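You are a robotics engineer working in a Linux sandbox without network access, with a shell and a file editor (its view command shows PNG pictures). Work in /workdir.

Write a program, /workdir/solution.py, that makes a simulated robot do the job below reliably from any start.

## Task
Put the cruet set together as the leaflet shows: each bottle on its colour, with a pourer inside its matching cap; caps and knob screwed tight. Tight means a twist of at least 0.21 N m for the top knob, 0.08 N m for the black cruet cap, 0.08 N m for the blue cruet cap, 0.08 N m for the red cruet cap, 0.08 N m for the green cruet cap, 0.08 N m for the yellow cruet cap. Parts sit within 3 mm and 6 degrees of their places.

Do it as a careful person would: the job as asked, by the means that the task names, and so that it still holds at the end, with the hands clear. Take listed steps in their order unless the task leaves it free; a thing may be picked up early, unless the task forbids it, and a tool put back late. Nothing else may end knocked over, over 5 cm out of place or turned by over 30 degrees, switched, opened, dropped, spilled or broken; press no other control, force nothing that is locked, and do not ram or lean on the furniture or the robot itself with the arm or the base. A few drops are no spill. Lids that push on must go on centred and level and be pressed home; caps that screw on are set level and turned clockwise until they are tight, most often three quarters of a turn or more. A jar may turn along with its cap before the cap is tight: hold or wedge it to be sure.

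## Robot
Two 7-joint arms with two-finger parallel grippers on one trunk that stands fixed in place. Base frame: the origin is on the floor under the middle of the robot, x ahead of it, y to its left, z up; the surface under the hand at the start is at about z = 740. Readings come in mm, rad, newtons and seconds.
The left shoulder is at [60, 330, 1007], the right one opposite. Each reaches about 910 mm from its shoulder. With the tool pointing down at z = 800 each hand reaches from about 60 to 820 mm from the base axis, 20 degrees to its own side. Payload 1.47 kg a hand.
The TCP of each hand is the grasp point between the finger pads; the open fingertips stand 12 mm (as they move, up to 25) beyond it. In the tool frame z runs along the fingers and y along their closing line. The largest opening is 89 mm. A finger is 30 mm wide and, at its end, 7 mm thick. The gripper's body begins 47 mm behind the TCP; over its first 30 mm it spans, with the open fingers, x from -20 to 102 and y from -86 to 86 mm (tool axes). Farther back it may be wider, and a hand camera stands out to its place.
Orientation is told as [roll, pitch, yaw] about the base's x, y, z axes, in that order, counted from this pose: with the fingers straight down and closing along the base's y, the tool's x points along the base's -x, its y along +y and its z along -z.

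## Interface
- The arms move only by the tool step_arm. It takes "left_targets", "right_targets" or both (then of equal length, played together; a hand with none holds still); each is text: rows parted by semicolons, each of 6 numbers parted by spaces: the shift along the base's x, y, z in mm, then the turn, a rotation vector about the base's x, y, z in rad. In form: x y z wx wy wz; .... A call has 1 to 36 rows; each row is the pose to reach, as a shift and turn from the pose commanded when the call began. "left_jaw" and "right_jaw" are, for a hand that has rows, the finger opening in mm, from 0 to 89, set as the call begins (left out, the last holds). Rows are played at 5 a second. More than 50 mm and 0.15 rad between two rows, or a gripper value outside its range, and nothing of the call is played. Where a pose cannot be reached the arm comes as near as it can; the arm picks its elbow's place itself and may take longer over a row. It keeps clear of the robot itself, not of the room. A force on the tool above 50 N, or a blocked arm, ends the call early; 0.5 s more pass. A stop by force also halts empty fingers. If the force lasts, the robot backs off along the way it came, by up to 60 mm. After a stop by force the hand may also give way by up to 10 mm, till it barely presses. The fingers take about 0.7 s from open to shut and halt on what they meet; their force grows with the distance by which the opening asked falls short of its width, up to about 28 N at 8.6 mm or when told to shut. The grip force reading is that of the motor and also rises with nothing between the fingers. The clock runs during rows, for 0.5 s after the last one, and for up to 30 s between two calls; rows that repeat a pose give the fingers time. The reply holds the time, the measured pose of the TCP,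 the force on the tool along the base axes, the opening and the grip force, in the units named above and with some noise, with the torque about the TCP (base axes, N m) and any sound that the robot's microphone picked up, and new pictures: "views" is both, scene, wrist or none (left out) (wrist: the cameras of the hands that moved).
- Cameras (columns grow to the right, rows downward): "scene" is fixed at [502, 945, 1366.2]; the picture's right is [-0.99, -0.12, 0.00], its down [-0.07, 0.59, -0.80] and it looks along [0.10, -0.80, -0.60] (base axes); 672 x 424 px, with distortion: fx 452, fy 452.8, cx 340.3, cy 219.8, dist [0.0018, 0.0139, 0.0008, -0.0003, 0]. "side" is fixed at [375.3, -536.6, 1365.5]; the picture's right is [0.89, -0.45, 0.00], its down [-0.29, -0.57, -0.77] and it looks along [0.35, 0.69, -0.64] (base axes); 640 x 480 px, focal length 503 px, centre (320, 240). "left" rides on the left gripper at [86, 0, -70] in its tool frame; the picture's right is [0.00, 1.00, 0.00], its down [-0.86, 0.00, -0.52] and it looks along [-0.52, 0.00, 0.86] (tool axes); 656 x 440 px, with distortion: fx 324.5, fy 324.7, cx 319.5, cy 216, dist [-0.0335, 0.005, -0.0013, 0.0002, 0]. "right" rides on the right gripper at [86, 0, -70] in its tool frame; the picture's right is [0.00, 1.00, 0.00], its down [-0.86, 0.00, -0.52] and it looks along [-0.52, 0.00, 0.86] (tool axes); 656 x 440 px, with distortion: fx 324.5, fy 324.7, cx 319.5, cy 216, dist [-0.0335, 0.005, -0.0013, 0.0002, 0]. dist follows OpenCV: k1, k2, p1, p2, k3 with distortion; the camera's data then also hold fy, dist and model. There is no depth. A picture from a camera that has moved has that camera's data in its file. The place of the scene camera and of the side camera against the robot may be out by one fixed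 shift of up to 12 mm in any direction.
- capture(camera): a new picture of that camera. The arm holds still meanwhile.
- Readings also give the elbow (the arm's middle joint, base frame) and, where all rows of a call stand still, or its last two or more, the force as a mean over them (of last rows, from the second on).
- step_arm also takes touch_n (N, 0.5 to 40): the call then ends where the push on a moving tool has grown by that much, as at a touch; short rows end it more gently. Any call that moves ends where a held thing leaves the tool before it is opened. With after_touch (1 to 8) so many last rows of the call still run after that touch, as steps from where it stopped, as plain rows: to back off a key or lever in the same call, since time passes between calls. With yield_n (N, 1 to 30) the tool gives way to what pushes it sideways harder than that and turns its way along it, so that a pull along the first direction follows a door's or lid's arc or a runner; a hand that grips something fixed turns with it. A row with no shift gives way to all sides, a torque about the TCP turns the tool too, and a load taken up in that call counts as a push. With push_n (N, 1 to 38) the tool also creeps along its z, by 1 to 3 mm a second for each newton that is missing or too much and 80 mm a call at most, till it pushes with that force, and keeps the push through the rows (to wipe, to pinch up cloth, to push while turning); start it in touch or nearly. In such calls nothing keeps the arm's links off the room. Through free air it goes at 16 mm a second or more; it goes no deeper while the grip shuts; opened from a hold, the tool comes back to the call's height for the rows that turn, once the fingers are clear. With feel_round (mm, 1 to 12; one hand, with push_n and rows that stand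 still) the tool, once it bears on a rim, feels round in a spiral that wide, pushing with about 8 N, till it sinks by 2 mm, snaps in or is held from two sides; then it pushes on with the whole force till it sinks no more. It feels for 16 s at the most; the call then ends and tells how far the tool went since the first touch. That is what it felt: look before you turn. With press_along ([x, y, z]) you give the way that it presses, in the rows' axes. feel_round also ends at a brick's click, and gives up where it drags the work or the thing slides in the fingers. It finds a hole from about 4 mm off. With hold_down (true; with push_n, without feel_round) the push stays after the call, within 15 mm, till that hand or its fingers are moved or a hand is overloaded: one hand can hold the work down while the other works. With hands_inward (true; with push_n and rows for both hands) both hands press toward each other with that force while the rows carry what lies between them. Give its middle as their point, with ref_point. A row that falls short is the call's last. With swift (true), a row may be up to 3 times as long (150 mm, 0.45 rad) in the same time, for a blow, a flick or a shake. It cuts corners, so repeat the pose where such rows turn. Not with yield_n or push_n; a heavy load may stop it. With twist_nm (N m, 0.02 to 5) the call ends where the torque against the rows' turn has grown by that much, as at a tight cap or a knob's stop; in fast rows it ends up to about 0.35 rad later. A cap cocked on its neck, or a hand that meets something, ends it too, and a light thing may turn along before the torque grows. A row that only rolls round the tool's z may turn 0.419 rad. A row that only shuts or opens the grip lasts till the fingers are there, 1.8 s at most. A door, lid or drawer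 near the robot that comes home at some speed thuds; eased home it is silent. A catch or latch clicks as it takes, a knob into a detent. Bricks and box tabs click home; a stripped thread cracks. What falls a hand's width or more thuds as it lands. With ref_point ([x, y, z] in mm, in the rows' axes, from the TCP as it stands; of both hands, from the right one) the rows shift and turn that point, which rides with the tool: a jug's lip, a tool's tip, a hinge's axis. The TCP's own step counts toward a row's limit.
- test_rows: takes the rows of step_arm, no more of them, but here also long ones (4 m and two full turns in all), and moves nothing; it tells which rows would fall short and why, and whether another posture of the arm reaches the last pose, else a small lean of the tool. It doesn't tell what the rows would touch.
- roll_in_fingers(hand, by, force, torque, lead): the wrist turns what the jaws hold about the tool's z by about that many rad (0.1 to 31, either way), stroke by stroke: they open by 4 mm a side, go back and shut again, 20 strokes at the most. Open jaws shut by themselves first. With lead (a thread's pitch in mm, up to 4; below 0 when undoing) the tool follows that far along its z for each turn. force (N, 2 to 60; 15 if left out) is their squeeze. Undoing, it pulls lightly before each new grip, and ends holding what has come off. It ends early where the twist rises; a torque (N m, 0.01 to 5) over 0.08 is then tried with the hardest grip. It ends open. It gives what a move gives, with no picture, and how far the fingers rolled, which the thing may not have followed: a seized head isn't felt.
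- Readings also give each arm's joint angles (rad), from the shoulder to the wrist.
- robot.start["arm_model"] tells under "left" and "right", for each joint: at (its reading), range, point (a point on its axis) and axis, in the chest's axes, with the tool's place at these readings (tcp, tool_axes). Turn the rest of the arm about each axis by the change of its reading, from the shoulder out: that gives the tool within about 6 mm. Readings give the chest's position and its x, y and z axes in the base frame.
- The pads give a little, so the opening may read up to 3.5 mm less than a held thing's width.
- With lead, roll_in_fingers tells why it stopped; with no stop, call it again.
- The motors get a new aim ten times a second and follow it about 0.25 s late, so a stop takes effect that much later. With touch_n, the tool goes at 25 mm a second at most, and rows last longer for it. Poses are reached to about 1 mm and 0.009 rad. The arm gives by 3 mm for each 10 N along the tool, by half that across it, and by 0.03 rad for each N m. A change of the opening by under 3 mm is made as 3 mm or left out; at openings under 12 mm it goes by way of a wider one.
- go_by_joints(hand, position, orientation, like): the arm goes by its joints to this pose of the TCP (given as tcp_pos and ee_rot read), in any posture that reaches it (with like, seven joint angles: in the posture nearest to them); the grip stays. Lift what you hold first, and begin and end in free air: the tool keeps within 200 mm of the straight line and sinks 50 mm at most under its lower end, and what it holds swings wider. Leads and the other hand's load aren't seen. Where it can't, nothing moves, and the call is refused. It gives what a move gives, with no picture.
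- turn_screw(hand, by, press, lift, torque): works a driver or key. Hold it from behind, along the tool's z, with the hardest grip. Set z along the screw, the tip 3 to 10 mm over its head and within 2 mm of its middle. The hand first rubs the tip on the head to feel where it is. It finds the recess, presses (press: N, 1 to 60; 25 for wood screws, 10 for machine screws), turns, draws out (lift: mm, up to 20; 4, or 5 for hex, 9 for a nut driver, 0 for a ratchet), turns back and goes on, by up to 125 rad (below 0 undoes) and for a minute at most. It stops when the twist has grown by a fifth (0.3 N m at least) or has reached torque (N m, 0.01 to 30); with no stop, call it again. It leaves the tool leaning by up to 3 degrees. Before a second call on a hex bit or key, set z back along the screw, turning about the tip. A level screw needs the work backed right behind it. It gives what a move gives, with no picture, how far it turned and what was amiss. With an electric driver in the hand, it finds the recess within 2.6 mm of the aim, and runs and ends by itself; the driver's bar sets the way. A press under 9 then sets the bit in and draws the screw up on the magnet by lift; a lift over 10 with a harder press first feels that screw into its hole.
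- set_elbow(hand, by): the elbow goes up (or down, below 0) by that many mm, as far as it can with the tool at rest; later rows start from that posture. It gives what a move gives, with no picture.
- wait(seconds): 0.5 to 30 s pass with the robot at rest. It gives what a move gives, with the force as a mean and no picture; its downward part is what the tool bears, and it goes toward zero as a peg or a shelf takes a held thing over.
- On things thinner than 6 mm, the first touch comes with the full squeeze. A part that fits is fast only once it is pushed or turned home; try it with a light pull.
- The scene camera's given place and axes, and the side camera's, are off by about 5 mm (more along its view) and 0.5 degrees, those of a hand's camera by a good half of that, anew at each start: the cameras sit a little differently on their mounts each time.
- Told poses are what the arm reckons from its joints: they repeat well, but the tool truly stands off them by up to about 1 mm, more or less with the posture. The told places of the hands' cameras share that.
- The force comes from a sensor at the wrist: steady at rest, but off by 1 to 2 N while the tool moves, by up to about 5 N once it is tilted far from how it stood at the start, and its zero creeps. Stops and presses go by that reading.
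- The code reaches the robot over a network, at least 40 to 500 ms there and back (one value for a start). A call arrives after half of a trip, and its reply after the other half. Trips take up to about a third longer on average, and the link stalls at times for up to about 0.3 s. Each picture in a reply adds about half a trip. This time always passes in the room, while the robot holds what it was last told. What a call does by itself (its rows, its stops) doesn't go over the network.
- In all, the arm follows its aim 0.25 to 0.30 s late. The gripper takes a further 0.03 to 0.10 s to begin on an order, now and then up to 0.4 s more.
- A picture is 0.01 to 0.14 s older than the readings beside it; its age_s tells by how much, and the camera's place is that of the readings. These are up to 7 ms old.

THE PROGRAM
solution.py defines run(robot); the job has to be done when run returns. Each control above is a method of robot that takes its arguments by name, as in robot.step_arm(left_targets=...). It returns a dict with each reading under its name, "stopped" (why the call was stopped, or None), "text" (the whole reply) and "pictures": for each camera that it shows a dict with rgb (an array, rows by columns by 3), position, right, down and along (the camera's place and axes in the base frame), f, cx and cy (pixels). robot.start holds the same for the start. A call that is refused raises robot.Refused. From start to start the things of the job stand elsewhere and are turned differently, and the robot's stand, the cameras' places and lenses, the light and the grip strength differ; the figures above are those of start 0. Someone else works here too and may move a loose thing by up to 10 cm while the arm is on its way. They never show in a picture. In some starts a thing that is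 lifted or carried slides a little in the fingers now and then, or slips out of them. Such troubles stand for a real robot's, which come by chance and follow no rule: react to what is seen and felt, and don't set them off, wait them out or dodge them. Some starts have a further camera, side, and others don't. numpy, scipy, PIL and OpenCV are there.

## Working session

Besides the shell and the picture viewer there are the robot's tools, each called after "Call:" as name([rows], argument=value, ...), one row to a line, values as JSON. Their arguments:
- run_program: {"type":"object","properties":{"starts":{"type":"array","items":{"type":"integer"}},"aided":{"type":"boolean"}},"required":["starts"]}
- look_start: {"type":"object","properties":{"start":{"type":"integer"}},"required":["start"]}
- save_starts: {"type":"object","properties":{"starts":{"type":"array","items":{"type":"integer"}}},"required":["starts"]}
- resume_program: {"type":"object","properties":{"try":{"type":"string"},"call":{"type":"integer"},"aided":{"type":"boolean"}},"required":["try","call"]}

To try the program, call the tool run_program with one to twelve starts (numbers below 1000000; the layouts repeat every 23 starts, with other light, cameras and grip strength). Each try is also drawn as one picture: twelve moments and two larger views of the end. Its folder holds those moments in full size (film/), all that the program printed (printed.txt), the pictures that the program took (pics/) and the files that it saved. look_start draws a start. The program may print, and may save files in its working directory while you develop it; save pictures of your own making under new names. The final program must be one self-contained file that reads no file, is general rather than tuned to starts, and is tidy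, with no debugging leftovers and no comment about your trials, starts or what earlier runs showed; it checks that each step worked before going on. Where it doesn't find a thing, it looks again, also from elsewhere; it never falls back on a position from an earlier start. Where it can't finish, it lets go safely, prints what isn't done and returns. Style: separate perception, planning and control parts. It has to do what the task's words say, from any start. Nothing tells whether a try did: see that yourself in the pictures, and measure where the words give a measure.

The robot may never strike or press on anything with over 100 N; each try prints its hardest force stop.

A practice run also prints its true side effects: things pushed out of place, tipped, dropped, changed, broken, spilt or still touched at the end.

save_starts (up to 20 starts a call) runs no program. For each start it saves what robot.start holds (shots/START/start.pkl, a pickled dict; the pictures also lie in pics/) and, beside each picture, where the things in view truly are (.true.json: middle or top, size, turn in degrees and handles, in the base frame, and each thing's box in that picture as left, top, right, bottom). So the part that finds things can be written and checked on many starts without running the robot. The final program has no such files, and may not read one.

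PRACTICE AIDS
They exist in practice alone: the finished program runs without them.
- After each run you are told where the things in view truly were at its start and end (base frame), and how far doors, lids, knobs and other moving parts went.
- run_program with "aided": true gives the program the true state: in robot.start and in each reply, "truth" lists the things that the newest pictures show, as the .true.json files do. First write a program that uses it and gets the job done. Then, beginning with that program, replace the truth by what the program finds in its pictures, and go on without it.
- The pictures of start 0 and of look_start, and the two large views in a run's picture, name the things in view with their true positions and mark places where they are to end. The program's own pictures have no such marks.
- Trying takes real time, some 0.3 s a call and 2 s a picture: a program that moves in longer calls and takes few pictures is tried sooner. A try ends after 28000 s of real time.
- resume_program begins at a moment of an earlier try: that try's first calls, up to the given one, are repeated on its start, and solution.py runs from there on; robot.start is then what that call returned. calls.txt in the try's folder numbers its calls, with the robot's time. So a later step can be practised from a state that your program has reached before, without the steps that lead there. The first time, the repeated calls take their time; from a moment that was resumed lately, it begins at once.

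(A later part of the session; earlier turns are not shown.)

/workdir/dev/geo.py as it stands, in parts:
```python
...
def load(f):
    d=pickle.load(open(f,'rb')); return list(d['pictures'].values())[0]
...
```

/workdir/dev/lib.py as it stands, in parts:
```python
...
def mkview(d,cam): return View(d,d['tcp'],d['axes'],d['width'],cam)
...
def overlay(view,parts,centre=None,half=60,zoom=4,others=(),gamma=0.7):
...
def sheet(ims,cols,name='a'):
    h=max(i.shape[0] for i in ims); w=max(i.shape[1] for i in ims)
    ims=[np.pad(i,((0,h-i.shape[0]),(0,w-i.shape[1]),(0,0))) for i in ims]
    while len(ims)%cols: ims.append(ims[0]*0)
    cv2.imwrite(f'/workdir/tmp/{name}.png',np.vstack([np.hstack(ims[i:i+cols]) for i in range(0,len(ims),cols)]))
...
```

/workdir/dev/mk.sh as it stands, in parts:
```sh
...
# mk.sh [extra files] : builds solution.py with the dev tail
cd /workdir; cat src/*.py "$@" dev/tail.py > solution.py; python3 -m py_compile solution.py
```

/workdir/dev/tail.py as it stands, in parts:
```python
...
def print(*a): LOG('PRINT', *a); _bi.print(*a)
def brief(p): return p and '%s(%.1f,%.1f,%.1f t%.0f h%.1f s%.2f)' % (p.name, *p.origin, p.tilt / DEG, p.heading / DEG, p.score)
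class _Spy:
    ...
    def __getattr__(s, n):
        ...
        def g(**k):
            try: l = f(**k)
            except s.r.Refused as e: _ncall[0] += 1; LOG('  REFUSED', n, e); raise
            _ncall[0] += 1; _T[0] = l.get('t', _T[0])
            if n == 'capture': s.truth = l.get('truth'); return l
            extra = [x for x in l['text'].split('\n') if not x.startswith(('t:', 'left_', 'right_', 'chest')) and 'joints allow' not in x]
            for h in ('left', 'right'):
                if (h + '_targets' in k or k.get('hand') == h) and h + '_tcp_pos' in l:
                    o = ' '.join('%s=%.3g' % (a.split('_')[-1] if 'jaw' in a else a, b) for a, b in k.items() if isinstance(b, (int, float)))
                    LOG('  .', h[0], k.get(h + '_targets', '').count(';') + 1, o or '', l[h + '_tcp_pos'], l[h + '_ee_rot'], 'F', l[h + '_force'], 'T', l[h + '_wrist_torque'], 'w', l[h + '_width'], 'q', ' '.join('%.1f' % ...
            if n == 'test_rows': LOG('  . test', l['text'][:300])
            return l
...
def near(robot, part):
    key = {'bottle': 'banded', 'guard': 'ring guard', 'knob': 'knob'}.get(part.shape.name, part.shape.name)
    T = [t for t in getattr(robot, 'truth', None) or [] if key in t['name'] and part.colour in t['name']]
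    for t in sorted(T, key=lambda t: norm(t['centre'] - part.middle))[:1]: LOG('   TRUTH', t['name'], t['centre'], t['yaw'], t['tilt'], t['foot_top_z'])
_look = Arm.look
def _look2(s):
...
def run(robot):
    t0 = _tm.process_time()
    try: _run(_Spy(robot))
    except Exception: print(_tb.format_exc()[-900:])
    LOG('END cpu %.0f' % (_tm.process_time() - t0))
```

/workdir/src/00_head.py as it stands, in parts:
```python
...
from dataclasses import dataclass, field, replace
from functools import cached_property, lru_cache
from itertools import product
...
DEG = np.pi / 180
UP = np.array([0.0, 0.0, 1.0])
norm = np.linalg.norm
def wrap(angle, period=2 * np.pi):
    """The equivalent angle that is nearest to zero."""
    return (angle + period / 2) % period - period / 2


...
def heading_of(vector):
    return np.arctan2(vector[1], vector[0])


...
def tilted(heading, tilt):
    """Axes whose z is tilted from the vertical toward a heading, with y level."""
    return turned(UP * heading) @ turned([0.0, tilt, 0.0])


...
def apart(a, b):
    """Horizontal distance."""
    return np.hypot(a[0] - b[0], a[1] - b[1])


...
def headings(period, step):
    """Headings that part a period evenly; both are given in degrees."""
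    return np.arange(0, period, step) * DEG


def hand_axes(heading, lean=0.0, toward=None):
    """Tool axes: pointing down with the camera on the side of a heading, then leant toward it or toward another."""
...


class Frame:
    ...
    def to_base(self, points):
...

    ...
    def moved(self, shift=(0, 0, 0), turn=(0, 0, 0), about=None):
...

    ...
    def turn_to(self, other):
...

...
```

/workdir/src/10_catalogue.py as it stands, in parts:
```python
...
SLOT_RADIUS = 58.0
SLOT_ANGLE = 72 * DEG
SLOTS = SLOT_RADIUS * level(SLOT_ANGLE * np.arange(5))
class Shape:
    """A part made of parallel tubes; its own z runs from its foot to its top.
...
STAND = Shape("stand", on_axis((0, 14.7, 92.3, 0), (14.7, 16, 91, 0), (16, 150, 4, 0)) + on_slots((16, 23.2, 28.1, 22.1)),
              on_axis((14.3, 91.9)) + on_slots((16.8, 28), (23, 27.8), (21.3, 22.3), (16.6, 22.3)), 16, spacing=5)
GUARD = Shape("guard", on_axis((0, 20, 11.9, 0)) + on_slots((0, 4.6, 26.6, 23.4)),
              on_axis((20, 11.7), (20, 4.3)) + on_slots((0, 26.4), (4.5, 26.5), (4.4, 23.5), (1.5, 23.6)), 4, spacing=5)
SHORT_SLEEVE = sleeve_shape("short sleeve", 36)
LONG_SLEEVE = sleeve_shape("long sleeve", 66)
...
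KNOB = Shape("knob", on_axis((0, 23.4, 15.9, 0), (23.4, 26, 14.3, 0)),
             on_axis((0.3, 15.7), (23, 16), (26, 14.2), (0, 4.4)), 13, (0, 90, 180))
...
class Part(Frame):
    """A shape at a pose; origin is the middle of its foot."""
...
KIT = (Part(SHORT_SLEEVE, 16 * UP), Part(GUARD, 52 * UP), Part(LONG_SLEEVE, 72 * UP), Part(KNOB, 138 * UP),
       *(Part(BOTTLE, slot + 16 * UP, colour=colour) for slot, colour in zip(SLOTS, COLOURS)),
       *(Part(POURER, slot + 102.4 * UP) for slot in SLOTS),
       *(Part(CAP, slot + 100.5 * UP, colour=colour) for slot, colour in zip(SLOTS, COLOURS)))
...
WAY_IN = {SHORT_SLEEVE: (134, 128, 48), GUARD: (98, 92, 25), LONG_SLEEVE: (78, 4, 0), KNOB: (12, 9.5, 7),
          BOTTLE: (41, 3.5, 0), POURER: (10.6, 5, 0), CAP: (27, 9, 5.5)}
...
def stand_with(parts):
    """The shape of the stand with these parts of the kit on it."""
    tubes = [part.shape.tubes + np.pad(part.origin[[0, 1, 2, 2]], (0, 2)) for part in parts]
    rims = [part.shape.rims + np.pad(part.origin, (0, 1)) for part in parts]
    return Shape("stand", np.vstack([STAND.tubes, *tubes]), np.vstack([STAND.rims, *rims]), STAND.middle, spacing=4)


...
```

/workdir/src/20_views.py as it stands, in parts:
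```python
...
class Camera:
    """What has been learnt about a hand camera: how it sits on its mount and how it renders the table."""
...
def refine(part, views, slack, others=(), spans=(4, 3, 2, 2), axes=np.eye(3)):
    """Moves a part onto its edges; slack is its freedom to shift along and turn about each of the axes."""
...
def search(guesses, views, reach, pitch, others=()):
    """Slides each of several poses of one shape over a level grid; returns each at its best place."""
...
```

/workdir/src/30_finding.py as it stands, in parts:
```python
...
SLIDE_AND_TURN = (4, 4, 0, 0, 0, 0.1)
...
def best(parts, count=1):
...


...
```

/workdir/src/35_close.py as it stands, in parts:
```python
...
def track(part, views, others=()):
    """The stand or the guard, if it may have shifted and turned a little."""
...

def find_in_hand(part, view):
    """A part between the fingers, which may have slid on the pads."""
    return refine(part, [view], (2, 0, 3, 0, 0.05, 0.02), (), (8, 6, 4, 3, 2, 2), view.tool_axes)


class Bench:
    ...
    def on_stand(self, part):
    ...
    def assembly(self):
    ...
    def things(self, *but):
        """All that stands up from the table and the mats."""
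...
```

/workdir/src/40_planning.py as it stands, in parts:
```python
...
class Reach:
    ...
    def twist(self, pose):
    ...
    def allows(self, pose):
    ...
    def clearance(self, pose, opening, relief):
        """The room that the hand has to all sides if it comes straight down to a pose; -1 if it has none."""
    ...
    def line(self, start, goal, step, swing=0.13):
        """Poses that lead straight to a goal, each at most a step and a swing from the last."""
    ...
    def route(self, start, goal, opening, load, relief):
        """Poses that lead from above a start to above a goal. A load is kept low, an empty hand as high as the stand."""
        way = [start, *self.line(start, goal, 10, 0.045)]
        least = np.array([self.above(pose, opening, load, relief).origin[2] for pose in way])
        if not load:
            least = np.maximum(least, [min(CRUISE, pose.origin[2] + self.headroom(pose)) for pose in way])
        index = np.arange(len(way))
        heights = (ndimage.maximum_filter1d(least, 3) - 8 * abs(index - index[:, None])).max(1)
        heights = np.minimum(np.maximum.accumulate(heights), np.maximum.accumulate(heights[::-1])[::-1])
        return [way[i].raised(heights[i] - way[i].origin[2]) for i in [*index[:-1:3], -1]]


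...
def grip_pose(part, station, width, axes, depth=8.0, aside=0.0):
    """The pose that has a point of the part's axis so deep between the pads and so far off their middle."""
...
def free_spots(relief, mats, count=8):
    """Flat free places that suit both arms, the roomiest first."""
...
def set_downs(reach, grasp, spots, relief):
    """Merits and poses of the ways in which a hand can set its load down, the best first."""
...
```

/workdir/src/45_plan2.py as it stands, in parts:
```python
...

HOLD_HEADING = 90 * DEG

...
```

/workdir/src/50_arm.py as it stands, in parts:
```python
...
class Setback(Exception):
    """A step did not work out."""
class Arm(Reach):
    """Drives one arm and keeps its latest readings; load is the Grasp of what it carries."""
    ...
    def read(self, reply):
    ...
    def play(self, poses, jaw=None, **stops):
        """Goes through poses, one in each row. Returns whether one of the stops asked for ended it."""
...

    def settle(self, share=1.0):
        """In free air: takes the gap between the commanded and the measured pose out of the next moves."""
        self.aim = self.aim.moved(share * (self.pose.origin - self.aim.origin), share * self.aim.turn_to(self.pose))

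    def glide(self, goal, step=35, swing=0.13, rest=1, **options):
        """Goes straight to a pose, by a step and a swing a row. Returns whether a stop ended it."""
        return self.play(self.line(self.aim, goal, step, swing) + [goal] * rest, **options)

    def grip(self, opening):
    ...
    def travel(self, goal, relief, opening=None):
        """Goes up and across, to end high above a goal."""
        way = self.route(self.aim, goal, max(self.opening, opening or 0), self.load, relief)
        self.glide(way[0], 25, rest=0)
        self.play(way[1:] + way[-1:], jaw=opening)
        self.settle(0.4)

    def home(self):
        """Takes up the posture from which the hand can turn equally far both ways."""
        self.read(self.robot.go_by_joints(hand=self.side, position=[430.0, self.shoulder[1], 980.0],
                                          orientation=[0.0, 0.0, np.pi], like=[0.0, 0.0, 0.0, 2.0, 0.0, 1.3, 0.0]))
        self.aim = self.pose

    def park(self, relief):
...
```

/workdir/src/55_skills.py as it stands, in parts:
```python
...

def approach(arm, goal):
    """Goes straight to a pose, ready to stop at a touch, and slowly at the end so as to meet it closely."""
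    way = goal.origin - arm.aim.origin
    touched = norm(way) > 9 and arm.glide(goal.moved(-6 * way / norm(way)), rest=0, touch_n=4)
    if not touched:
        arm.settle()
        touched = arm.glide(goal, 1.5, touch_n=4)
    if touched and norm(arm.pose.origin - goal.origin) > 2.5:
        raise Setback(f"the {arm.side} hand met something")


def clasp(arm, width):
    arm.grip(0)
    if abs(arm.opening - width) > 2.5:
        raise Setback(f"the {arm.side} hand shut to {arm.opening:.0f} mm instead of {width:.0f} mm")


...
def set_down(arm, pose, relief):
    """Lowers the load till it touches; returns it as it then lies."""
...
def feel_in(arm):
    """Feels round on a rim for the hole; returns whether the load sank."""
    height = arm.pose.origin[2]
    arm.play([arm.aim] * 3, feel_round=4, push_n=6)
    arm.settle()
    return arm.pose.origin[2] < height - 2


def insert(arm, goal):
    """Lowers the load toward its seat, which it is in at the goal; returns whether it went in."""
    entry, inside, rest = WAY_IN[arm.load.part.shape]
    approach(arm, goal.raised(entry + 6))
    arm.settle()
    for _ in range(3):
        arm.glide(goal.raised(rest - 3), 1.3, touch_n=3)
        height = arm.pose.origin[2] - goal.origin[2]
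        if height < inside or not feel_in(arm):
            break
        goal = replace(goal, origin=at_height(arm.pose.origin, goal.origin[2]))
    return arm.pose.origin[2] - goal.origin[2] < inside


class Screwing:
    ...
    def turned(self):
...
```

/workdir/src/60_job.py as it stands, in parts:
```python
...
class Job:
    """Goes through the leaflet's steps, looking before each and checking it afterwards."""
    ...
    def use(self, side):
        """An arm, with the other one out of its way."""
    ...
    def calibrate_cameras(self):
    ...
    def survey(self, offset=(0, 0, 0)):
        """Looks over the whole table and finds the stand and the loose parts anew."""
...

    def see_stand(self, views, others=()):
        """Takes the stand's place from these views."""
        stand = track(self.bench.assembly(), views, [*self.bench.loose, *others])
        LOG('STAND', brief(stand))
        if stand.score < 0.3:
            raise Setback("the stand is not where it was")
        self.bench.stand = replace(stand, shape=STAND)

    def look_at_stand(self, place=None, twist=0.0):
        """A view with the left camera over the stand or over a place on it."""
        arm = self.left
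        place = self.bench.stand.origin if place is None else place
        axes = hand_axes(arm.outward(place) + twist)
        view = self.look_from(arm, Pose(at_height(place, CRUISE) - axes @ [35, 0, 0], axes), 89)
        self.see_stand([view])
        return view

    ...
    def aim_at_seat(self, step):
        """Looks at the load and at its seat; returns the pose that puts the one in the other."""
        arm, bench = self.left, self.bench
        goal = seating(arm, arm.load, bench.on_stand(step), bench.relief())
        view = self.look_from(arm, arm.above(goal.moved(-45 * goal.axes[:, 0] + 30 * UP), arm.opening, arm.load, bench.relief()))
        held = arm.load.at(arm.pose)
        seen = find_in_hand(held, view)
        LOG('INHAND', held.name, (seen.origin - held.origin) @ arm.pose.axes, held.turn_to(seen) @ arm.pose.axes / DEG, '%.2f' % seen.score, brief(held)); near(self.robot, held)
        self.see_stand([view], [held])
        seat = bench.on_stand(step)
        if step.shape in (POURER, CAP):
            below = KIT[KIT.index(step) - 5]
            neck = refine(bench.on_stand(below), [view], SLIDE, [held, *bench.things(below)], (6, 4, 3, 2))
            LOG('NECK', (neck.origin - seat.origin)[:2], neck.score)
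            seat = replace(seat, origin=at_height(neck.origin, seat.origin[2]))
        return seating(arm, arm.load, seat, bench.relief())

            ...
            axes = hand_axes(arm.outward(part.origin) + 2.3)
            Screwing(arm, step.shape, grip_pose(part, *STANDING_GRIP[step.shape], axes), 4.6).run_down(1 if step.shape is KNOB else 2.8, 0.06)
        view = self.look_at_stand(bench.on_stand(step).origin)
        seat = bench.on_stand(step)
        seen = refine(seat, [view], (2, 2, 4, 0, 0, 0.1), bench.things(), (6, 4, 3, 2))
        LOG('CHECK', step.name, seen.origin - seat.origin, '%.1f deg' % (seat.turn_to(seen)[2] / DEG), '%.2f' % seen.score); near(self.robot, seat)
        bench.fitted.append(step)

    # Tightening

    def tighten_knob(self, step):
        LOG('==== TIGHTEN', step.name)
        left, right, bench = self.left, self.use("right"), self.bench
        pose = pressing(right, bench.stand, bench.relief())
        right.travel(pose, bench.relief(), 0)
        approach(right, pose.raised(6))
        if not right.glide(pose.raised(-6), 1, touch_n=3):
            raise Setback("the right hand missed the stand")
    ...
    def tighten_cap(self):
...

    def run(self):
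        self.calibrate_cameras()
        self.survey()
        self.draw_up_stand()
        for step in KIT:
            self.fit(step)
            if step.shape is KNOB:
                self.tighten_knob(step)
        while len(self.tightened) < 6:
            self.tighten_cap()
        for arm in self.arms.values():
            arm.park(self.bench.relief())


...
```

```bash
cd /workdir; grep -v ' \. ' runs/018_start5/log.txt | cut -c1-200
```

```text
[50 58] SURVEY stand(608.5,261.0,740.0 t0 h-22.9 s0.92) 19 19 guard(628.9,493.5,751.0 t0 h0.4 s0.92) green bottle(565.2,5.5,749.9 t0 h-0.0 s0.85) blue bottle(553.1,99.6,749.9 t0 h-0.0 s0.83) black bot
[53 85] STAND stand(608.2,261.1,740.0 t0 h-22.8 s0.89)
[53 85] SPOT [400. 250. 740.]
[67 110] STAND stand(399.9,250.4,740.0 t0 h-21.0 s0.93)
[70 114] STAND stand(398.6,250.8,740.0 t0 h-20.9 s0.93)
[73 119] STAND stand(398.7,249.8,740.0 t0 h-21.0 s0.93)
[76 123] STAND stand(399.7,249.5,740.0 t0 h-21.0 s0.94)
[76 123] CAL stand(399.3,250.1,740.0 t0 h-21.1 s0.94) [ 4.2 -2.8 -4.2] [-3.3 -0.1  4.6]
[76 123] ==== FIT short sleeve
[84 141] INSPECT short sleeve(505.3,507.9,750.0 t0 h-0.0 s0.69) -> short sleeve(505.0,508.1,750.1 t0 h0.0 s0.82)
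[84 141]    TRUTH short sleeve [505.0, 508.0, 768.0] -41.0 0 [750.0, 786.0]
[84 141] GRASP left 7.297605735328512 29.7 final
[93 158] INHAND short sleeve [0.7 0.  1.5] [-0.  -0.5  0. ] 0.04 short sleeve(354.8,263.2,807.8 t0 h-39.4 s0.82)
[93 158]    TRUTH short sleeve [355.0, 263.0, 826.0] -81.0 0 [808.0, 844.0]
[93 158] STAND stand(398.8,250.3,740.0 t0 h-21.0 s0.93)
[93 158] GOAL [398.2 250.5 803.2]
[103 184] STAND stand(399.4,250.2,740.0 t0 h-21.0 s0.93)
[103 184] CHECK short sleeve [0.3 0.4 0.5] -0.0 deg 0.53
[103 184]    TRUTH short sleeve [399.0, 250.0, 774.0] -102.0 0 [756.0, 792.0]
[103 184] ==== FIT guard
[111 201] INSPECT guard(628.9,493.5,751.0 t0 h0.4 s0.92) -> guard(629.2,493.6,750.9 t0 h0.4 s0.91)
[111 201]    TRUTH ring guard [634.0, 493.0, 760.0] 90.0 0 [750.0, 770.0]
[111 201] GRASP left 7.287746205630792 36 final
[120 219] INHAND guard [-0.6  0.   0. ] [0.  0.8 0.9] 0.76 guard(354.9,255.6,901.3 t0 h-20.6 s0.91)
[120 219]    TRUTH ring guard [360.0, 253.0, 911.0] 68.0 1 [900.0, 922.0]
[120 219] STAND stand(399.2,250.2,740.0 t0 h-21.0 s0.90)
[120 219] GOAL [399.1 250.2 825.9]
[129 242] STAND stand(399.1,250.3,740.0 t0 h-21.0 s0.72)
[129 242] CHECK guard [ 0.7 -0.3 -0.1] -1.6 deg 0.74
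[129 242]    TRUTH ring guard [403.0, 248.0, 802.0] 66.0 0 [792.0, 812.0]
[129 242] ==== FIT long sleeve
[137 261] INSPECT long sleeve(569.1,635.4,740.1 t0 h-0.0 s0.82) -> long sleeve(568.9,635.6,740.0 t0 h-0.0 s0.79)
[137 261]    TRUTH long sleeve [569.0, 635.0, 773.0] -96.0 0 [740.0, 806.0]
[137 261] GRASP left 7.296537987253743 29.7 final
[146 278] INHAND long sleeve [-0.2 -0.  -1. ] [ 0. -1.  0.] 0.54 long sleeve(355.2,256.8,842.4 t0 h-38.9 s0.79)
[146 278]    TRUTH long sleeve [355.0, 257.0, 876.0] -135.0 0 [843.0, 909.0]
[146 278] STAND stand(398.3,250.5,740.0 t0 h-24.3 s0.76)
[146 278] GOAL [398.8 250.4 884.2]
[155 301] STAND stand(398.7,250.8,740.0 t0 h-24.3 s0.75)
[155 301] CHECK long sleeve [-0.  -0.4  0.6] -0.0 deg 0.58
[155 301]    TRUTH long sleeve [398.0, 250.0, 845.0] -139.0 0 [812.0, 878.0]
[155 301] ==== FIT knob
[163 320] INSPECT knob(510.0,425.5,750.3 t1 h-0.1 s0.72) -> knob(509.8,425.6,750.4 t0 h0.0 s0.76)
[163 320]    TRUTH top knob [510.0, 425.0, 763.0] 90.0 0 [750.0, 776.0]
[163 320] GRASP left 7.289464843420382 43.9 final
[168 332] PRINT Traceback (most recent call last):
  File "solution.py", line 1864, in run
    try: _run(_Spy(robot))
         ~~~~^^^^^^^^^^^^^
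  File "solution.py", line 1816, in run
    Job(robot).run()
    ~~~~~~~~~~~~~~^^
  File "solution.py", line 1806, in run
    self.fit(step)
    ~~~~~~~~^^^^^^
  File "solution.py", line 1715, in fit
    self.fetch(step.kind)
    ~~~~~~~~~~^^^^^^^^^^^
  File "solution.py", line 1685, in fetch
    pick(self.arms[side], grasp, bench.relief())
    ~~~~^^^^^^^^^^^^^^^^^^^^^^^^^^^^^^^^^^^^^^^^
  File "solution.py", line 1443, in pick
    clasp(arm, grasp.width)
    ~~~~~^^^^^^^^^^^^^^^^^^
  File "solution.py", line 1437, in clasp
    raise Setback(f"the {arm.side} hand shut to {arm.opening:.0f} mm instead of {width:.0f} mm")
<run_path>.Setback: the left hand shut to 0 mm instead of 32 mm

[168 332] END cpu 34
```

```bash
cd /workdir && sed -n '/^\[53 /,/^\[65 /p;/^\[84 141\] GRASP/,/^\[101 /p;/^\[121 /,/^\[127 /p;/^\[147 /,/^\[153 /p;/^\[162 /,/^\[168 /p' runs/018_start5/log.txt | cut -c1-230 | sed 's/q -\?[0-9].*[0-9] \(\[\|$\)/\1/'
```

```text
[53 85]   . view 16
[53 85] STAND stand(608.2,261.1,740.0 t0 h-22.8 s0.89)
[53 85] SPOT [400. 250. 740.]
[54 86]   . l 1  [573.6, 265.0, 944.8] [0.002, 0.0, 3.02] F [0.3, 0.0, 0.1] T [-0.01, 0.04, 0.0] w 88.8 
[55 88]   . l 4 jaw=40 [608.7, 261.3, 945.3] [0.003, 0.0, 3.02] F [-0.1, 0.0, 0.1] T [-0.01, -0.01, 0.0] w 40.0 
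[56 90]   . l 2 touch_n=4 [608.2, 261.1, 895.2] [0.002, 0.0, 3.018] F [0.5, 0.1, -0.3] T [-0.02, 0.08, 0.0] w 40.0 
[57 92]   . l 6 touch_n=4 [608.1, 261.2, 889.1] [0.002, 0.0, 3.02] F [0.2, -0.1, 0.1] T [0.02, 0.03, 0.0] w 40.0 
[58 93]   . l 1 jaw=0 [607.9, 261.3, 889.0] [-0.002, 0.0, 3.016] F [-0.5, 1.3, 0.0] T [0.01, 0.02, 0.01] w 8.1 
[59 95]   . l 4  [608.5, 260.5, 914.0] [-0.002, 0.0, 3.016] F [0.2, 0.1, -4.8] T [-0.01, 0.02, 0.0] w 8.1 
[60 96]   . l 1  [607.8, 260.7, 936.7] [-0.002, 0.0, 3.016] F [0.6, -0.1, -4.3] T [0.02, 0.06, -0.01] w 8.1 
[61 98]   . l 9  [399.4, 249.6, 936.6] [-0.002, 0.0, 3.016] F [0.5, -0.2, -4.3] T [0.03, 0.06, 0.0] w 8.1 
[62 100]   . l 2 touch_n=3 [399.3, 250.3, 898.6] [-0.002, 0.0, 3.014] F [0.0, -0.1, -4.6] T [0.01, 0.0, 0.0] w 8.1 
[63 103]   . l 16 touch_n=2 [399.7, 250.2, 889.9] [0.0, 0.0, 3.014] F [-0.2, 0.0, -4.3] T [-0.01, 0.0, -0.01] w 8.1 ["stopped in row 11 (left hand): the force on the tool changed by as much as was 
[64 104]   . l 1 jaw=20.1 [400.0, 250.2, 890.3] [0.0, 0.0, 3.014] F [0.5, -0.1, 0.0] T [0.02, 0.07, 0.0] w 19.6 
[65 105]   . l 3  [399.5, 249.9, 945.8] [0.0, 0.002, 3.016] F [0.2, -0.2, -0.2] T [0.03, 0.02, 0.0] w 19.6 
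[84 141] GRASP left 7.297605735328512 29.7 final
[85 143]   . l 4  [478.3, 496.2, 945.3] [0.0, 0.004, -2.747] F [0.4, 0.2, -0.1] T [-0.02, 0.05, 0.0] w 88.8 
[86 144]   . l 4 jaw=29.7 [504.6, 508.0, 945.0] [0.0, 0.004, -2.747] F [0.3, -0.2, 0.1] T [0.04, 0.05, 0.0] w 29.7 
[87 151]   . l 5 touch_n=4 [505.2, 507.7, 802.6] [0.0, 0.002, -2.749] F [0.3, 0.1, 0.2] T [-0.02, 0.04, 0.0] w 29.7 
[88 152]   . l 5 touch_n=4 [504.2, 508.2, 797.2] [0.0, 0.002, -2.749] F [0.3, 0.1, 0.0] T [-0.01, 0.04, 0.0] w 29.7 
[89 153]   . l 1 jaw=0 [504.3, 508.3, 797.3] [0.0, 0.002, -2.749] F [0.3, 0.2, 0.2] T [0.0, 0.03, 0.0] w 17.6 
[90 155]   . l 4  [504.6, 508.0, 821.9] [0.0, 0.002, -2.749] F [0.3, 0.0, 0.0] T [0.0, 0.04, 0.0] w 17.6 
[91 156]   . l 1  [504.3, 508.0, 834.8] [0.0, 0.002, -2.749] F [0.1, 0.1, -0.4] T [0.0, 0.01, 0.0] w 17.6 
[92 158]   . l 11  [354.5, 263.3, 855.0] [0.0, -0.005, 2.847] F [0.2, 0.1, -0.3] T [-0.01, 0.03, 0.0] w 17.6 
[93 158]   . view 23
[93 158] INHAND short sleeve [0.7 0.  1.5] [-0.  -0.5  0. ] 0.04 short sleeve(354.8,263.2,807.8 t0 h-39.4 s0.82)
[93 158]    TRUTH short sleeve [355.0, 263.0, 826.0] -81.0 0 [808.0, 844.0]
[93 158] STAND stand(398.8,250.3,740.0 t0 h-21.0 s0.93)
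[93 158] GOAL [398.2 250.5 803.2]
[94 160]   . l 4  [354.4, 263.4, 933.7] [0.0, -0.005, 2.847] F [0.2, 0.2, -0.5] T [-0.02, 0.03, 0.0] w 17.6 
[95 161]   . l 4  [398.4, 250.5, 949.7] [0.0, -0.004, 2.856] F [0.0, 0.3, 0.0] T [-0.03, 0.0, 0.0] w 17.6 
[96 163]   . l 6 touch_n=4 [397.8, 251.1, 942.7] [-0.001, 0.005, 2.846] F [0.1, 0.0, 0.0] T [0.0, 0.02, 0.0] w 17.6 
[97 171]   . l 36 touch_n=3 [398.5, 250.4, 896.4] [0.0, 0.003, 2.856] F [0.3, 0.1, -0.3] T [-0.01, 0.05, 0.0] w 17.6 
[98 179]   . l 36 touch_n=3 [398.5, 250.3, 849.8] [0.0, -0.005, 2.855] F [0.2, 0.1, -0.1] T [-0.02, 0.03, 0.0] w 17.6 
[99 180]   . l 2 touch_n=3 [398.4, 250.5, 848.7] [0.0, -0.004, 2.855] F [0.2, 0.1, 0.1] T [-0.02, 0.03, 0.0] w 17.6 
[100 181]   . l 1 jaw=25.6 [398.4, 250.5, 848.7] [0.0, -0.004, 2.855] F [0.2, 0.2, -0.1] T [-0.02, 0.03, 0.0] w 25.5 
[101 182]   . l 4  [398.1, 249.7, 944.9] [0.0, -0.004, 2.855] F [0.2, -0.1, 0.3] T [0.02, 0.02, 0.0] w 25.5 
[121 220]   . l 1  [355.0, 254.5, 936.1] [0.005, 0.0, 3.037] F [0.4, 0.1, -0.9] T [-0.02, 0.07, 0.0] w 23.2 
[122 222]   . l 5  [399.3, 250.4, 935.5] [0.007, 0.0, 3.037] F [0.1, 0.2, -0.7] T [-0.03, 0.01, 0.0] w 23.2 
[123 224]   . l 5 touch_n=4 [399.2, 249.4, 930.5] [-0.002, 0.0, 3.028] F [0.2, 0.4, -0.5] T [-0.06, 0.03, 0.0] w 23.2 
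[124 231]   . l 36 touch_n=3 [399.2, 250.2, 883.8] [-0.002, 0.0, 3.028] F [0.5, 0.2, -0.6] T [-0.03, 0.07, 0.01] w 23.2 
[125 238]   . l 29 touch_n=3 [398.7, 250.5, 847.3] [-0.002, 0.0, 3.028] F [0.2, 0.0, -0.6] T [-0.03, 0.03, 0.01] w 23.2 
[126 239]   . l 1 jaw=31.2 [398.7, 250.5, 847.4] [-0.002, 0.0, 3.028] F [0.4, 0.1, -0.1] T [-0.02, 0.06, 0.01] w 31.1 
[127 240]   . l 4  [398.3, 251.5, 944.8] [-0.002, 0.002, 3.028] F [0.0, 0.2, 0.0] T [-0.03, 0.0, 0.01] w 31.1 
[147 280]   . l 2  [355.2, 257.0, 958.6] [0.004, 0.0, 2.988] F [0.5, 0.1, -0.1] T [-0.01, 0.07, 0.0] w 17.9 
[148 281]   . l 3  [399.7, 250.1, 974.1] [-0.003, -0.002, 2.925] F [0.3, 0.2, 0.0] T [-0.03, 0.04, 0.0] w 17.9 
[149 283]   . l 6 touch_n=4 [398.4, 250.5, 968.7] [-0.003, -0.002, 2.927] F [0.4, -0.1, 0.0] T [0.01, 0.06, 0.01] w 17.9 
[150 290]   . l 36 touch_n=3 [398.7, 250.6, 922.6] [-0.003, -0.002, 2.927] F [0.7, 0.0, 0.2] T [0.01, 0.12, 0.01] w 17.9 
[151 298]   . l 33 touch_n=3 [399.1, 250.9, 883.4] [0.005, -0.011, 2.927] F [0.2, -0.2, 0.5] T [0.04, 0.05, 0.0] w 17.9 ["stopped in row 32 (left hand): the force on the tool changed by as much as 
[152 298]   . l 1 jaw=25.9 [399.1, 250.9, 883.4] [0.005, -0.011, 2.927] F [0.4, -0.2, 0.1] T [0.03, 0.08, 0.01] w 26.0 
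[153 300]   . l 3  [398.5, 250.7, 945.5] [0.003, -0.009, 2.927] F [0.4, -0.2, 0.2] T [0.03, 0.07, 0.0] w 26.0 
[162 320]   . l 4 touch_n=4 [482.0, 417.6, 845.5] [0.004, 0.002, -2.876] F [0.4, -0.2, 0.0] T [0.03, 0.06, 0.0] w 88.8 
[163 320]   . view 34
[163 320] INSPECT knob(510.0,425.5,750.3 t1 h-0.1 s0.72) -> knob(509.8,425.6,750.4 t0 h0.0 s0.76)
[163 320]    TRUTH top knob [510.0, 425.0, 763.0] 90.0 0 [750.0, 776.0]
[163 320] GRASP left 7.289464843420382 43.9 final
[164 322]   . l 4  [482.5, 417.7, 945.1] [-0.002, 0.0, -2.876] F [0.7, 0.2, -0.1] T [-0.02, 0.11, 0.0] w 88.8 
[165 323]   . l 4 jaw=43.9 [510.3, 424.8, 945.1] [-0.002, -0.002, -2.883] F [0.4, 0.1, 0.1] T [-0.01, 0.06, 0.01] w 44.5 
[166 330]   . l 5 touch_n=4 [509.7, 424.8, 788.4] [-0.002, -0.002, -2.883] F [0.6, -0.1, 0.4] T [0.02, 0.09, 0.01] w 44.5 
[167 331]   . l 5 touch_n=4 [510.1, 426.0, 783.2] [-0.001, 0.0, -2.873] F [0.4, -0.4, 0.3] T [0.06, 0.07, 0.01] w 44.5 
[168 332]   . l 1 jaw=0 [510.1, 426.0, 783.2] [-0.001, 0.0, -2.873] F [0.7, 0.0, 0.3] T [0.0, 0.11, 0.01] w 0.0 
```

```bash
cd /workdir && cat >> dev/lib.py <<'E'
def views_of(run,only=None):
    f=open(glob.glob(f'/workdir/runs/{run}/views.pkl')[0],'rb'); out=[]
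    while True:
        try: d=pickle.load(f)
        except EOFError: break
        if only is not None and len(out) not in only: out.append(None); continue
        d['rgb']=cv2.imdecode(d['rgb'],1); cam=Camera(); vars(cam).update(d['cam']); out.append(mkview(d,cam))
    return out
def LOG(*a): print(*a)
E
grep -B1 'INHAND\|CHECK' runs/018_start5/log.txt | grep view; python3 - <<'E'
exec(open('/workdir/dev/lib.py').read())
V=views_of('018_start5'); print(len(V))
P={23:Part(SHORT_SLEEVE,np.array([354.8,263.2,807.8])),27:Part(GUARD,np.array([354.9,255.6,901.3]),tilted(-20.6*DEG,0)),31:Part(LONG_SLEEVE,np.array([355.2,256.8,842.4]))}
sheet([overlay(V[i],[P[i]] if i in P else [],zoom=1) for i in (23,27,31,32)],2)
E
```

```text
[93 158]   . view 23
[120 219]   . view 27
[146 278]   . view 31
35
```

View /workdir/tmp/a.png

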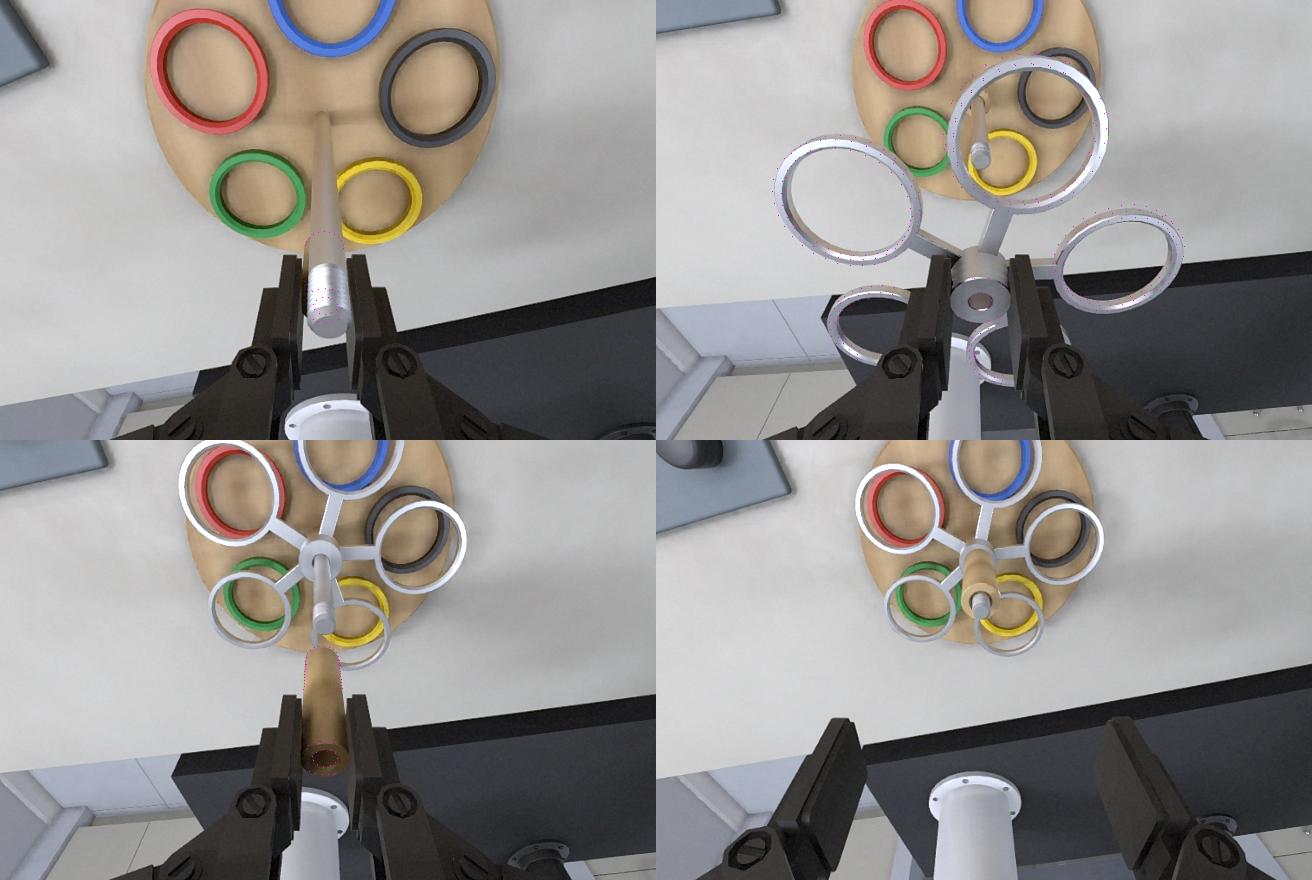

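```bash
cd /workdir && cat > dev/ed.py <<'E'
def sub(p,a,b):
    p='/workdir/'+p; s=open(p).read(); assert s.count(a)==1,(p,s.count(a),a); open(p,'w').write(s.replace(a,b))
def between(p,a,b,new):
    p='/workdir/'+p; s=open(p).read(); i=s.index(a); j=s.index(b,i+1) if b else len(s); open(p,'w').write(s[:i]+new+s[j:])
E
python3 - <<'E'
exec(open('/workdir/dev/ed.py').read())
sub('src/10_catalogue.py','for part in parts]\n    return Shape("stand"','for part in parts if part.shape is not GUARD]\n    return Shape("stand"')
sub('src/10_catalogue.py','"""The shape of the stand with these parts of the kit on it."""','"""The shape of the stand with these parts of the kit on it, less the edges of the guard, which may be turned."""')
sub('src/40_planning.py','        if not load:\n','        if not load and apart(start.origin, goal.origin) > 150:\n')
sub('src/40_planning.py','A load is kept low, an empty hand as high as the stand.','A load is kept low; an empty hand goes far at full height.')
between('src/50_arm.py','    def settle(','    def glide(','''    def settle(self):
        """In free air: corrects the reckoning of the commanded pose a little by the measured one."""
        self.aim = self.aim.moved(0.2 * (self.pose.origin - self.aim.origin), 0.2 * self.aim.turn_to(self.pose))

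''')
between('src/50_arm.py','        self.glide(way[0], 25','    def home(','''        rise = self.line(self.aim, way[0], 25) + way[:1] if way[0].origin[2] > self.aim.origin[2] + 1 else []
        if rise and opening is not None:
            self.play(rise[:-1])
            rise = []
        self.play(rise + way[1:] + way[-1:], jaw=opening)
        self.settle()

''')
between('src/55_skills.py','def approach(','def clasp(','''def approach(arm, goal):
    """Goes straight to a pose, ready to stop at a touch, and slowly at the end so as to meet it closely."""
    way = goal.origin - arm.aim.origin
    close = goal.moved(-way * 6 / max(6, norm(way)))
    touched = arm.play(arm.line(arm.aim, close, 35) + arm.line(close, goal, 1.3), touch_n=4)
    if touched and norm(arm.pose.origin - goal.origin) > 2.5:
        raise Setback(f"the {arm.side} hand met something")


''')
sub('src/55_skills.py',"push_n=6)\n    arm.settle()\n","push_n=6)\n")
sub('src/55_skills.py',"(entry + 6))\n    arm.settle()\n","(entry + 6))\n")
sub('src/45_plan2.py','HOLD_HEADING = 90 * DEG','''def ring_grip(reach, guard, relief):
    """A pose in which the fingers take one of the guard's rings by its sides, with the hand leaning off the rod."""
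    options = []
    for slot in SLOTS:
        ring = replace(guard, origin=guard.to_base(slot))
        pose = grip_pose(ring, 2.3, RING_WIDTH, hand_axes(heading_of(ring.origin - guard.origin), -20 * DEG), 6, -6)
        if reach.allows(pose):
            options.append((reach.clearance(pose, RING_WIDTH + 10, relief) - abs(reach.twist(pose)), pose))
    return max(options, key=lambda option: option[0])[1]


HOLD_HEADING = 90 * DEG''')
sub('src/10_catalogue.py','SLOT_ANGLE = 72','RING_WIDTH = 53.2\nSLOT_ANGLE = 72')
J='src/60_job.py'
between(J,'    def see_stand(','    def look_at_stand(','''    def see_stand(self, views, others=()):
        """Takes the stand's place from these views."""
        bench = self.bench
        stand = track(bench.assembly(), views, [*bench.loose, *others])
        if stand.score < 0.3:
            raise Setback("the stand is not where it was")
        bench.stand = replace(stand, shape=STAND)
        bench.stand = refine(bench.stand, views, SLIDE_AND_TURN, [*bench.things(bench.stand), *others], (3, 2, 2))
        LOG('STAND', brief(stand), brief(bench.stand))

''')
sub(J,'goal.moved(-45 * goal.axes[:, 0] + 30 * UP)','goal.moved(-45 * goal.axes[:, 0] + (WAY_IN[step.shape][0] + 14) * UP)')
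sub(J,'''    # Tightening
''','''    def align_guard(self):
        """Turns the guard till its rings are right over the stand's."""
        arm, bench, step = self.use("left"), self.bench, KIT[1]
        for _ in range(4):
            view = self.look_at_stand()
            seat = bench.on_stand(step)
            guard = find_guard_turn(seat, view, bench.things(step))
            error = wrap(guard.heading - seat.heading, SLOT_ANGLE)
            LOG('GUARD', '%.1f' % (error / DEG), brief(guard)); near(self.robot, guard); near(self.robot, bench.stand)
            if abs(error) < 1.2 * DEG:
                return
            pose = ring_grip(arm, guard, bench.relief(step))
            arm.travel(pose, bench.relief(), RING_WIDTH + 10)
            approach(arm, pose)
            clasp(arm, RING_WIDTH)
            arm.play([pose.moved(turn=-UP * angle, about=seat.origin) for angle in np.linspace(0, error, 8)])
            arm.grip(RING_WIDTH + 10)
        raise Setback("the guard's rings are not over the stand's")

    # Tightening
''')
between(J,'    def run(self):',None,'''    # The whole

    def put_aside(self, arm):
        """Sets a load down at a free spot, or else where it was taken from."""
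        relief = self.bench.relief()
        ways = set_downs(arm, arm.load, free_spots(relief, self.bench.mats), relief)
        set_down(arm, ways[0][1] if ways else arm.load.pose, relief)

    def clear_hands(self):
        for arm in self.arms.values():
            if arm.load:
                self.put_aside(arm)
            arm.grip(arm.opening + 8)
            arm.park(self.bench.relief())

    def tighten_caps(self):
        while len(self.tightened) < 6:
            self.tighten_cap()

    def tasks(self):
        yield self.draw_up_stand
        for step in KIT:
            yield partial(self.fit, step)
            if step.shape is KNOB:
                yield partial(self.tighten_knob, step)
            if step.shape in (GUARD, KNOB):
                yield self.align_guard
        yield self.tighten_caps

    def run(self):
        self.calibrate_cameras()
        self.survey()
        tasks, setbacks = list(self.tasks()), 0
        while tasks and setbacks < 5:
            try:
                SAVE(self, len(tasks))
                tasks[0]()
                tasks.pop(0)
            except Setback as setback:
                print(setback)
                setbacks += 1
                self.clear_hands()
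                self.survey()
        self.clear_hands()


def run(robot):
    Job(robot).run()
''')
sub('src/00_head.py','cached_property, lru_cache','cached_property, lru_cache, partial')
sub('src/35_close.py','def find_in_hand(','''def find_guard_turn(guard, view, others):
    """The guard on the rod, however it is turned."""
    guesses = [guard.moved(turn=UP * turn) for turn in headings(72, 1) - SLOT_ANGLE / 2]
    return refine(best(search(guesses, [view], 1, 1.0, others))[0], [view], (0.5, 0.5, 3, 0.02, 0.02, 0.1), others, (3, 2, 2))


def find_in_hand(''')
sub('dev/tail.py','_look = Arm.look','def SAVE(job, n): pass\n_look = Arm.look')
sub('dev/tail.py',"print(_tb.format_exc()[-900:])","LOG(_tb.format_exc()[-1500:]); _bi.print(_tb.format_exc()[-150:])")
sub('dev/tail.py',"            for h in ('left', 'right'):","            extra = [x.split('; the commanded')[0].replace('the force on the tool changed by as much as was asked', 'TOUCH') for x in extra]\n            for h in ('left', 'right'):")
E
dev/mk.sh
```

```text
(no output)
```

Call:
run_program(starts=[5,7], aided=true)

```text
start 5: the program ran to its end; ended at 729 s after 346 calls; force stops 0; side effects: none; picture: runs/019_start5/film.png
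truly, at the start (base frame, mm): cruet stand middle [608.0, 261.0, 815.0], turned -5.0 degrees; short sleeve middle [505.0, 508.0, 768.0], turned -41.0 degrees; long sleeve middle [569.0, 635.0, 773.0], turned -96.0 degrees; ring guard middle [634.0, 493.0, 760.0], turned 90.0 degrees; black banded cruet middle [665.0, 5.0, 798.0], turned -90.0 degrees; pourer middle [617.0, 19.0, 763.0], turned -128.0 degrees; blue banded cruet middle [553.0, 99.0, 798.0], turned -156.0 degrees; pourer middle [487.0, 31.0, 763.0], turned 155.0 degrees; red banded cruet middle [701.0, 101.0, 798.0], turned -54.0 degrees; pourer middle [723.0, 30.0, 763.0], turned -27.0 degrees; green banded cruet middle [565.0, 5.0, 798.0], turned -90.0 degrees; pourer middle [573.0, -76.0, 763.0], turned -26.0 degrees; yellow banded cruet middle [629.0, 105.0, 798.0], turned 174.0 degrees; pourer middle [761.0, 36.0, 763.0], turned -2.0 degrees; top knob middle [510.0, 425.0, 763.0], turned 90.0 degrees; black cruet cap middle [519.0, -100.0, 766.0], turned -172.0 degrees
truly, at the end (base frame, mm): cruet stand middle [411.0, 263.0, 815.0], turned -15.0 degrees; short sleeve middle [412.0, 263.0, 774.0], turned -109.0 degrees; long sleeve middle [412.0, 264.0, 845.0], turned -148.0 degrees; ring guard middle [417.0, 261.0, 802.0], turned 56.0 degrees; black banded cruet middle [665.0, 5.0, 798.0], turned -90.0 degrees; pourer middle [617.0, 19.0, 763.0], turned -128.0 degrees; blue banded cruet middle [553.0, 99.0, 798.0], turned -156.0 degrees; pourer middle [487.0, 31.0, 763.0], turned 155.0 degrees; red banded cruet middle [701.0, 101.0, 798.0], turned -54.0 degrees; pourer middle [723.0, 30.0, 763.0], turned -27.0 degrees; green banded cruet middle [565.0, 5.0, 798.0], turned -90.0 degrees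; pourer middle [573.0, -76.0, 763.0], turned -26.0 degrees; yellow banded cruet middle [629.0, 105.0, 798.0], turned 174.0 degrees; pourer middle [761.0, 36.0, 763.0], turned -2.0 degrees; top knob middle [411.0, 263.0, 898.0], turned -100.0 degrees; black cruet cap middle [519.0, -100.0, 766.0], turned -172.0 degrees
left arm: a pose is out of reach
the left hand shut to 28 mm instead of 32 mm
the left hand shut to 28 mm instead of 32 mm
the left hand shut to 29 mm instead of 32 mm
the left hand shut to 28 mm instead of 32 mm

start 7: the program ran to its end; ended at 798 s after 343 calls; force stops 0; side effects: none; picture: runs/019_start7/film.png
truly, at the start (base frame, mm): cruet stand middle [639.0, 200.0, 815.0], turned -101.0 degrees; short sleeve middle [500.0, 557.0, 768.0], turned -87.0 degrees; long sleeve middle [457.0, 587.0, 773.0], turned 140.0 degrees; ring guard middle [649.0, 537.0, 760.0], turned 1.0 degrees; black banded cruet middle [558.0, -204.0, 798.0], turned 120.0 degrees; pourer middle [648.0, -85.0, 763.0], turned -15.0 degrees; blue banded cruet middle [515.0, 30.0, 798.0], turned -90.0 degrees; pourer middle [613.0, -39.0, 763.0], turned -40.0 degrees; red banded cruet middle [676.0, 32.0, 798.0], turned -66.0 degrees; pourer middle [753.0, -18.0, 763.0], turned -117.0 degrees; green banded cruet middle [522.0, -74.0, 798.0], turned 174.0 degrees; pourer middle [570.0, -48.0, 763.0], turned 175.0 degrees; yellow banded cruet middle [615.0, 30.0, 798.0], turned -90.0 degrees; pourer middle [747.0, -81.0, 763.0], turned 107.0 degrees; top knob middle [510.0, 375.0, 763.0], turned 90.0 degrees; black cruet cap middle [584.0, -130.0, 766.0], turned 121.0 degrees
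truly, at the end (base frame, mm): cruet stand middle [434.0, 210.0, 815.0], turned -111.0 degrees; short sleeve middle [434.0, 209.0, 774.0], turned -133.0 degrees; long sleeve middle [434.0, 210.0, 845.0], turned 83.0 degrees; ring guard middle [431.0, 205.0, 802.0], turned -40.0 degrees; black banded cruet middle [558.0, -204.0, 798.0], turned 120.0 degrees; pourer middle [648.0, -85.0, 763.0], turned -15.0 degrees; blue banded cruet middle [515.0, 30.0, 798.0], turned -90.0 degrees; pourer middle [613.0, -39.0, 763.0], turned -40.0 degrees; red banded cruet middle [676.0, 32.0, 798.0], turned -66.0 degrees; pourer middle [753.0, -18.0, 763.0], turned -117.0 degrees; green banded cruet middle [522.0, -74.0, 798.0], turned 174.0 degrees; pourer middle [570.0, -48.0, 763.0], turned 175.0 degrees; yellow banded cruet middle [615.0, 30.0, 798.0], turned -90.0 degrees; pourer middle [747.0, -81.0, 763.0], turned 107.0 degrees; top knob middle [434.0, 210.0, 898.0], turned 29.0 degrees; black cruet cap middle [584.0, -130.0, 766.0], turned 121.0 degrees
the left hand shut to 28 mm instead of 32 mm
left arm: stopped in row 19 (left hand): the held thing left the tool; the commanded pose is now the measured one
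left arm: stopped in row 1 (left hand): the held thing left the tool; the commanded pose is now the measured one
the left hand shut to 42 mm instead of 32 mm
the left hand shut to 43 mm instead of 32 mm
```

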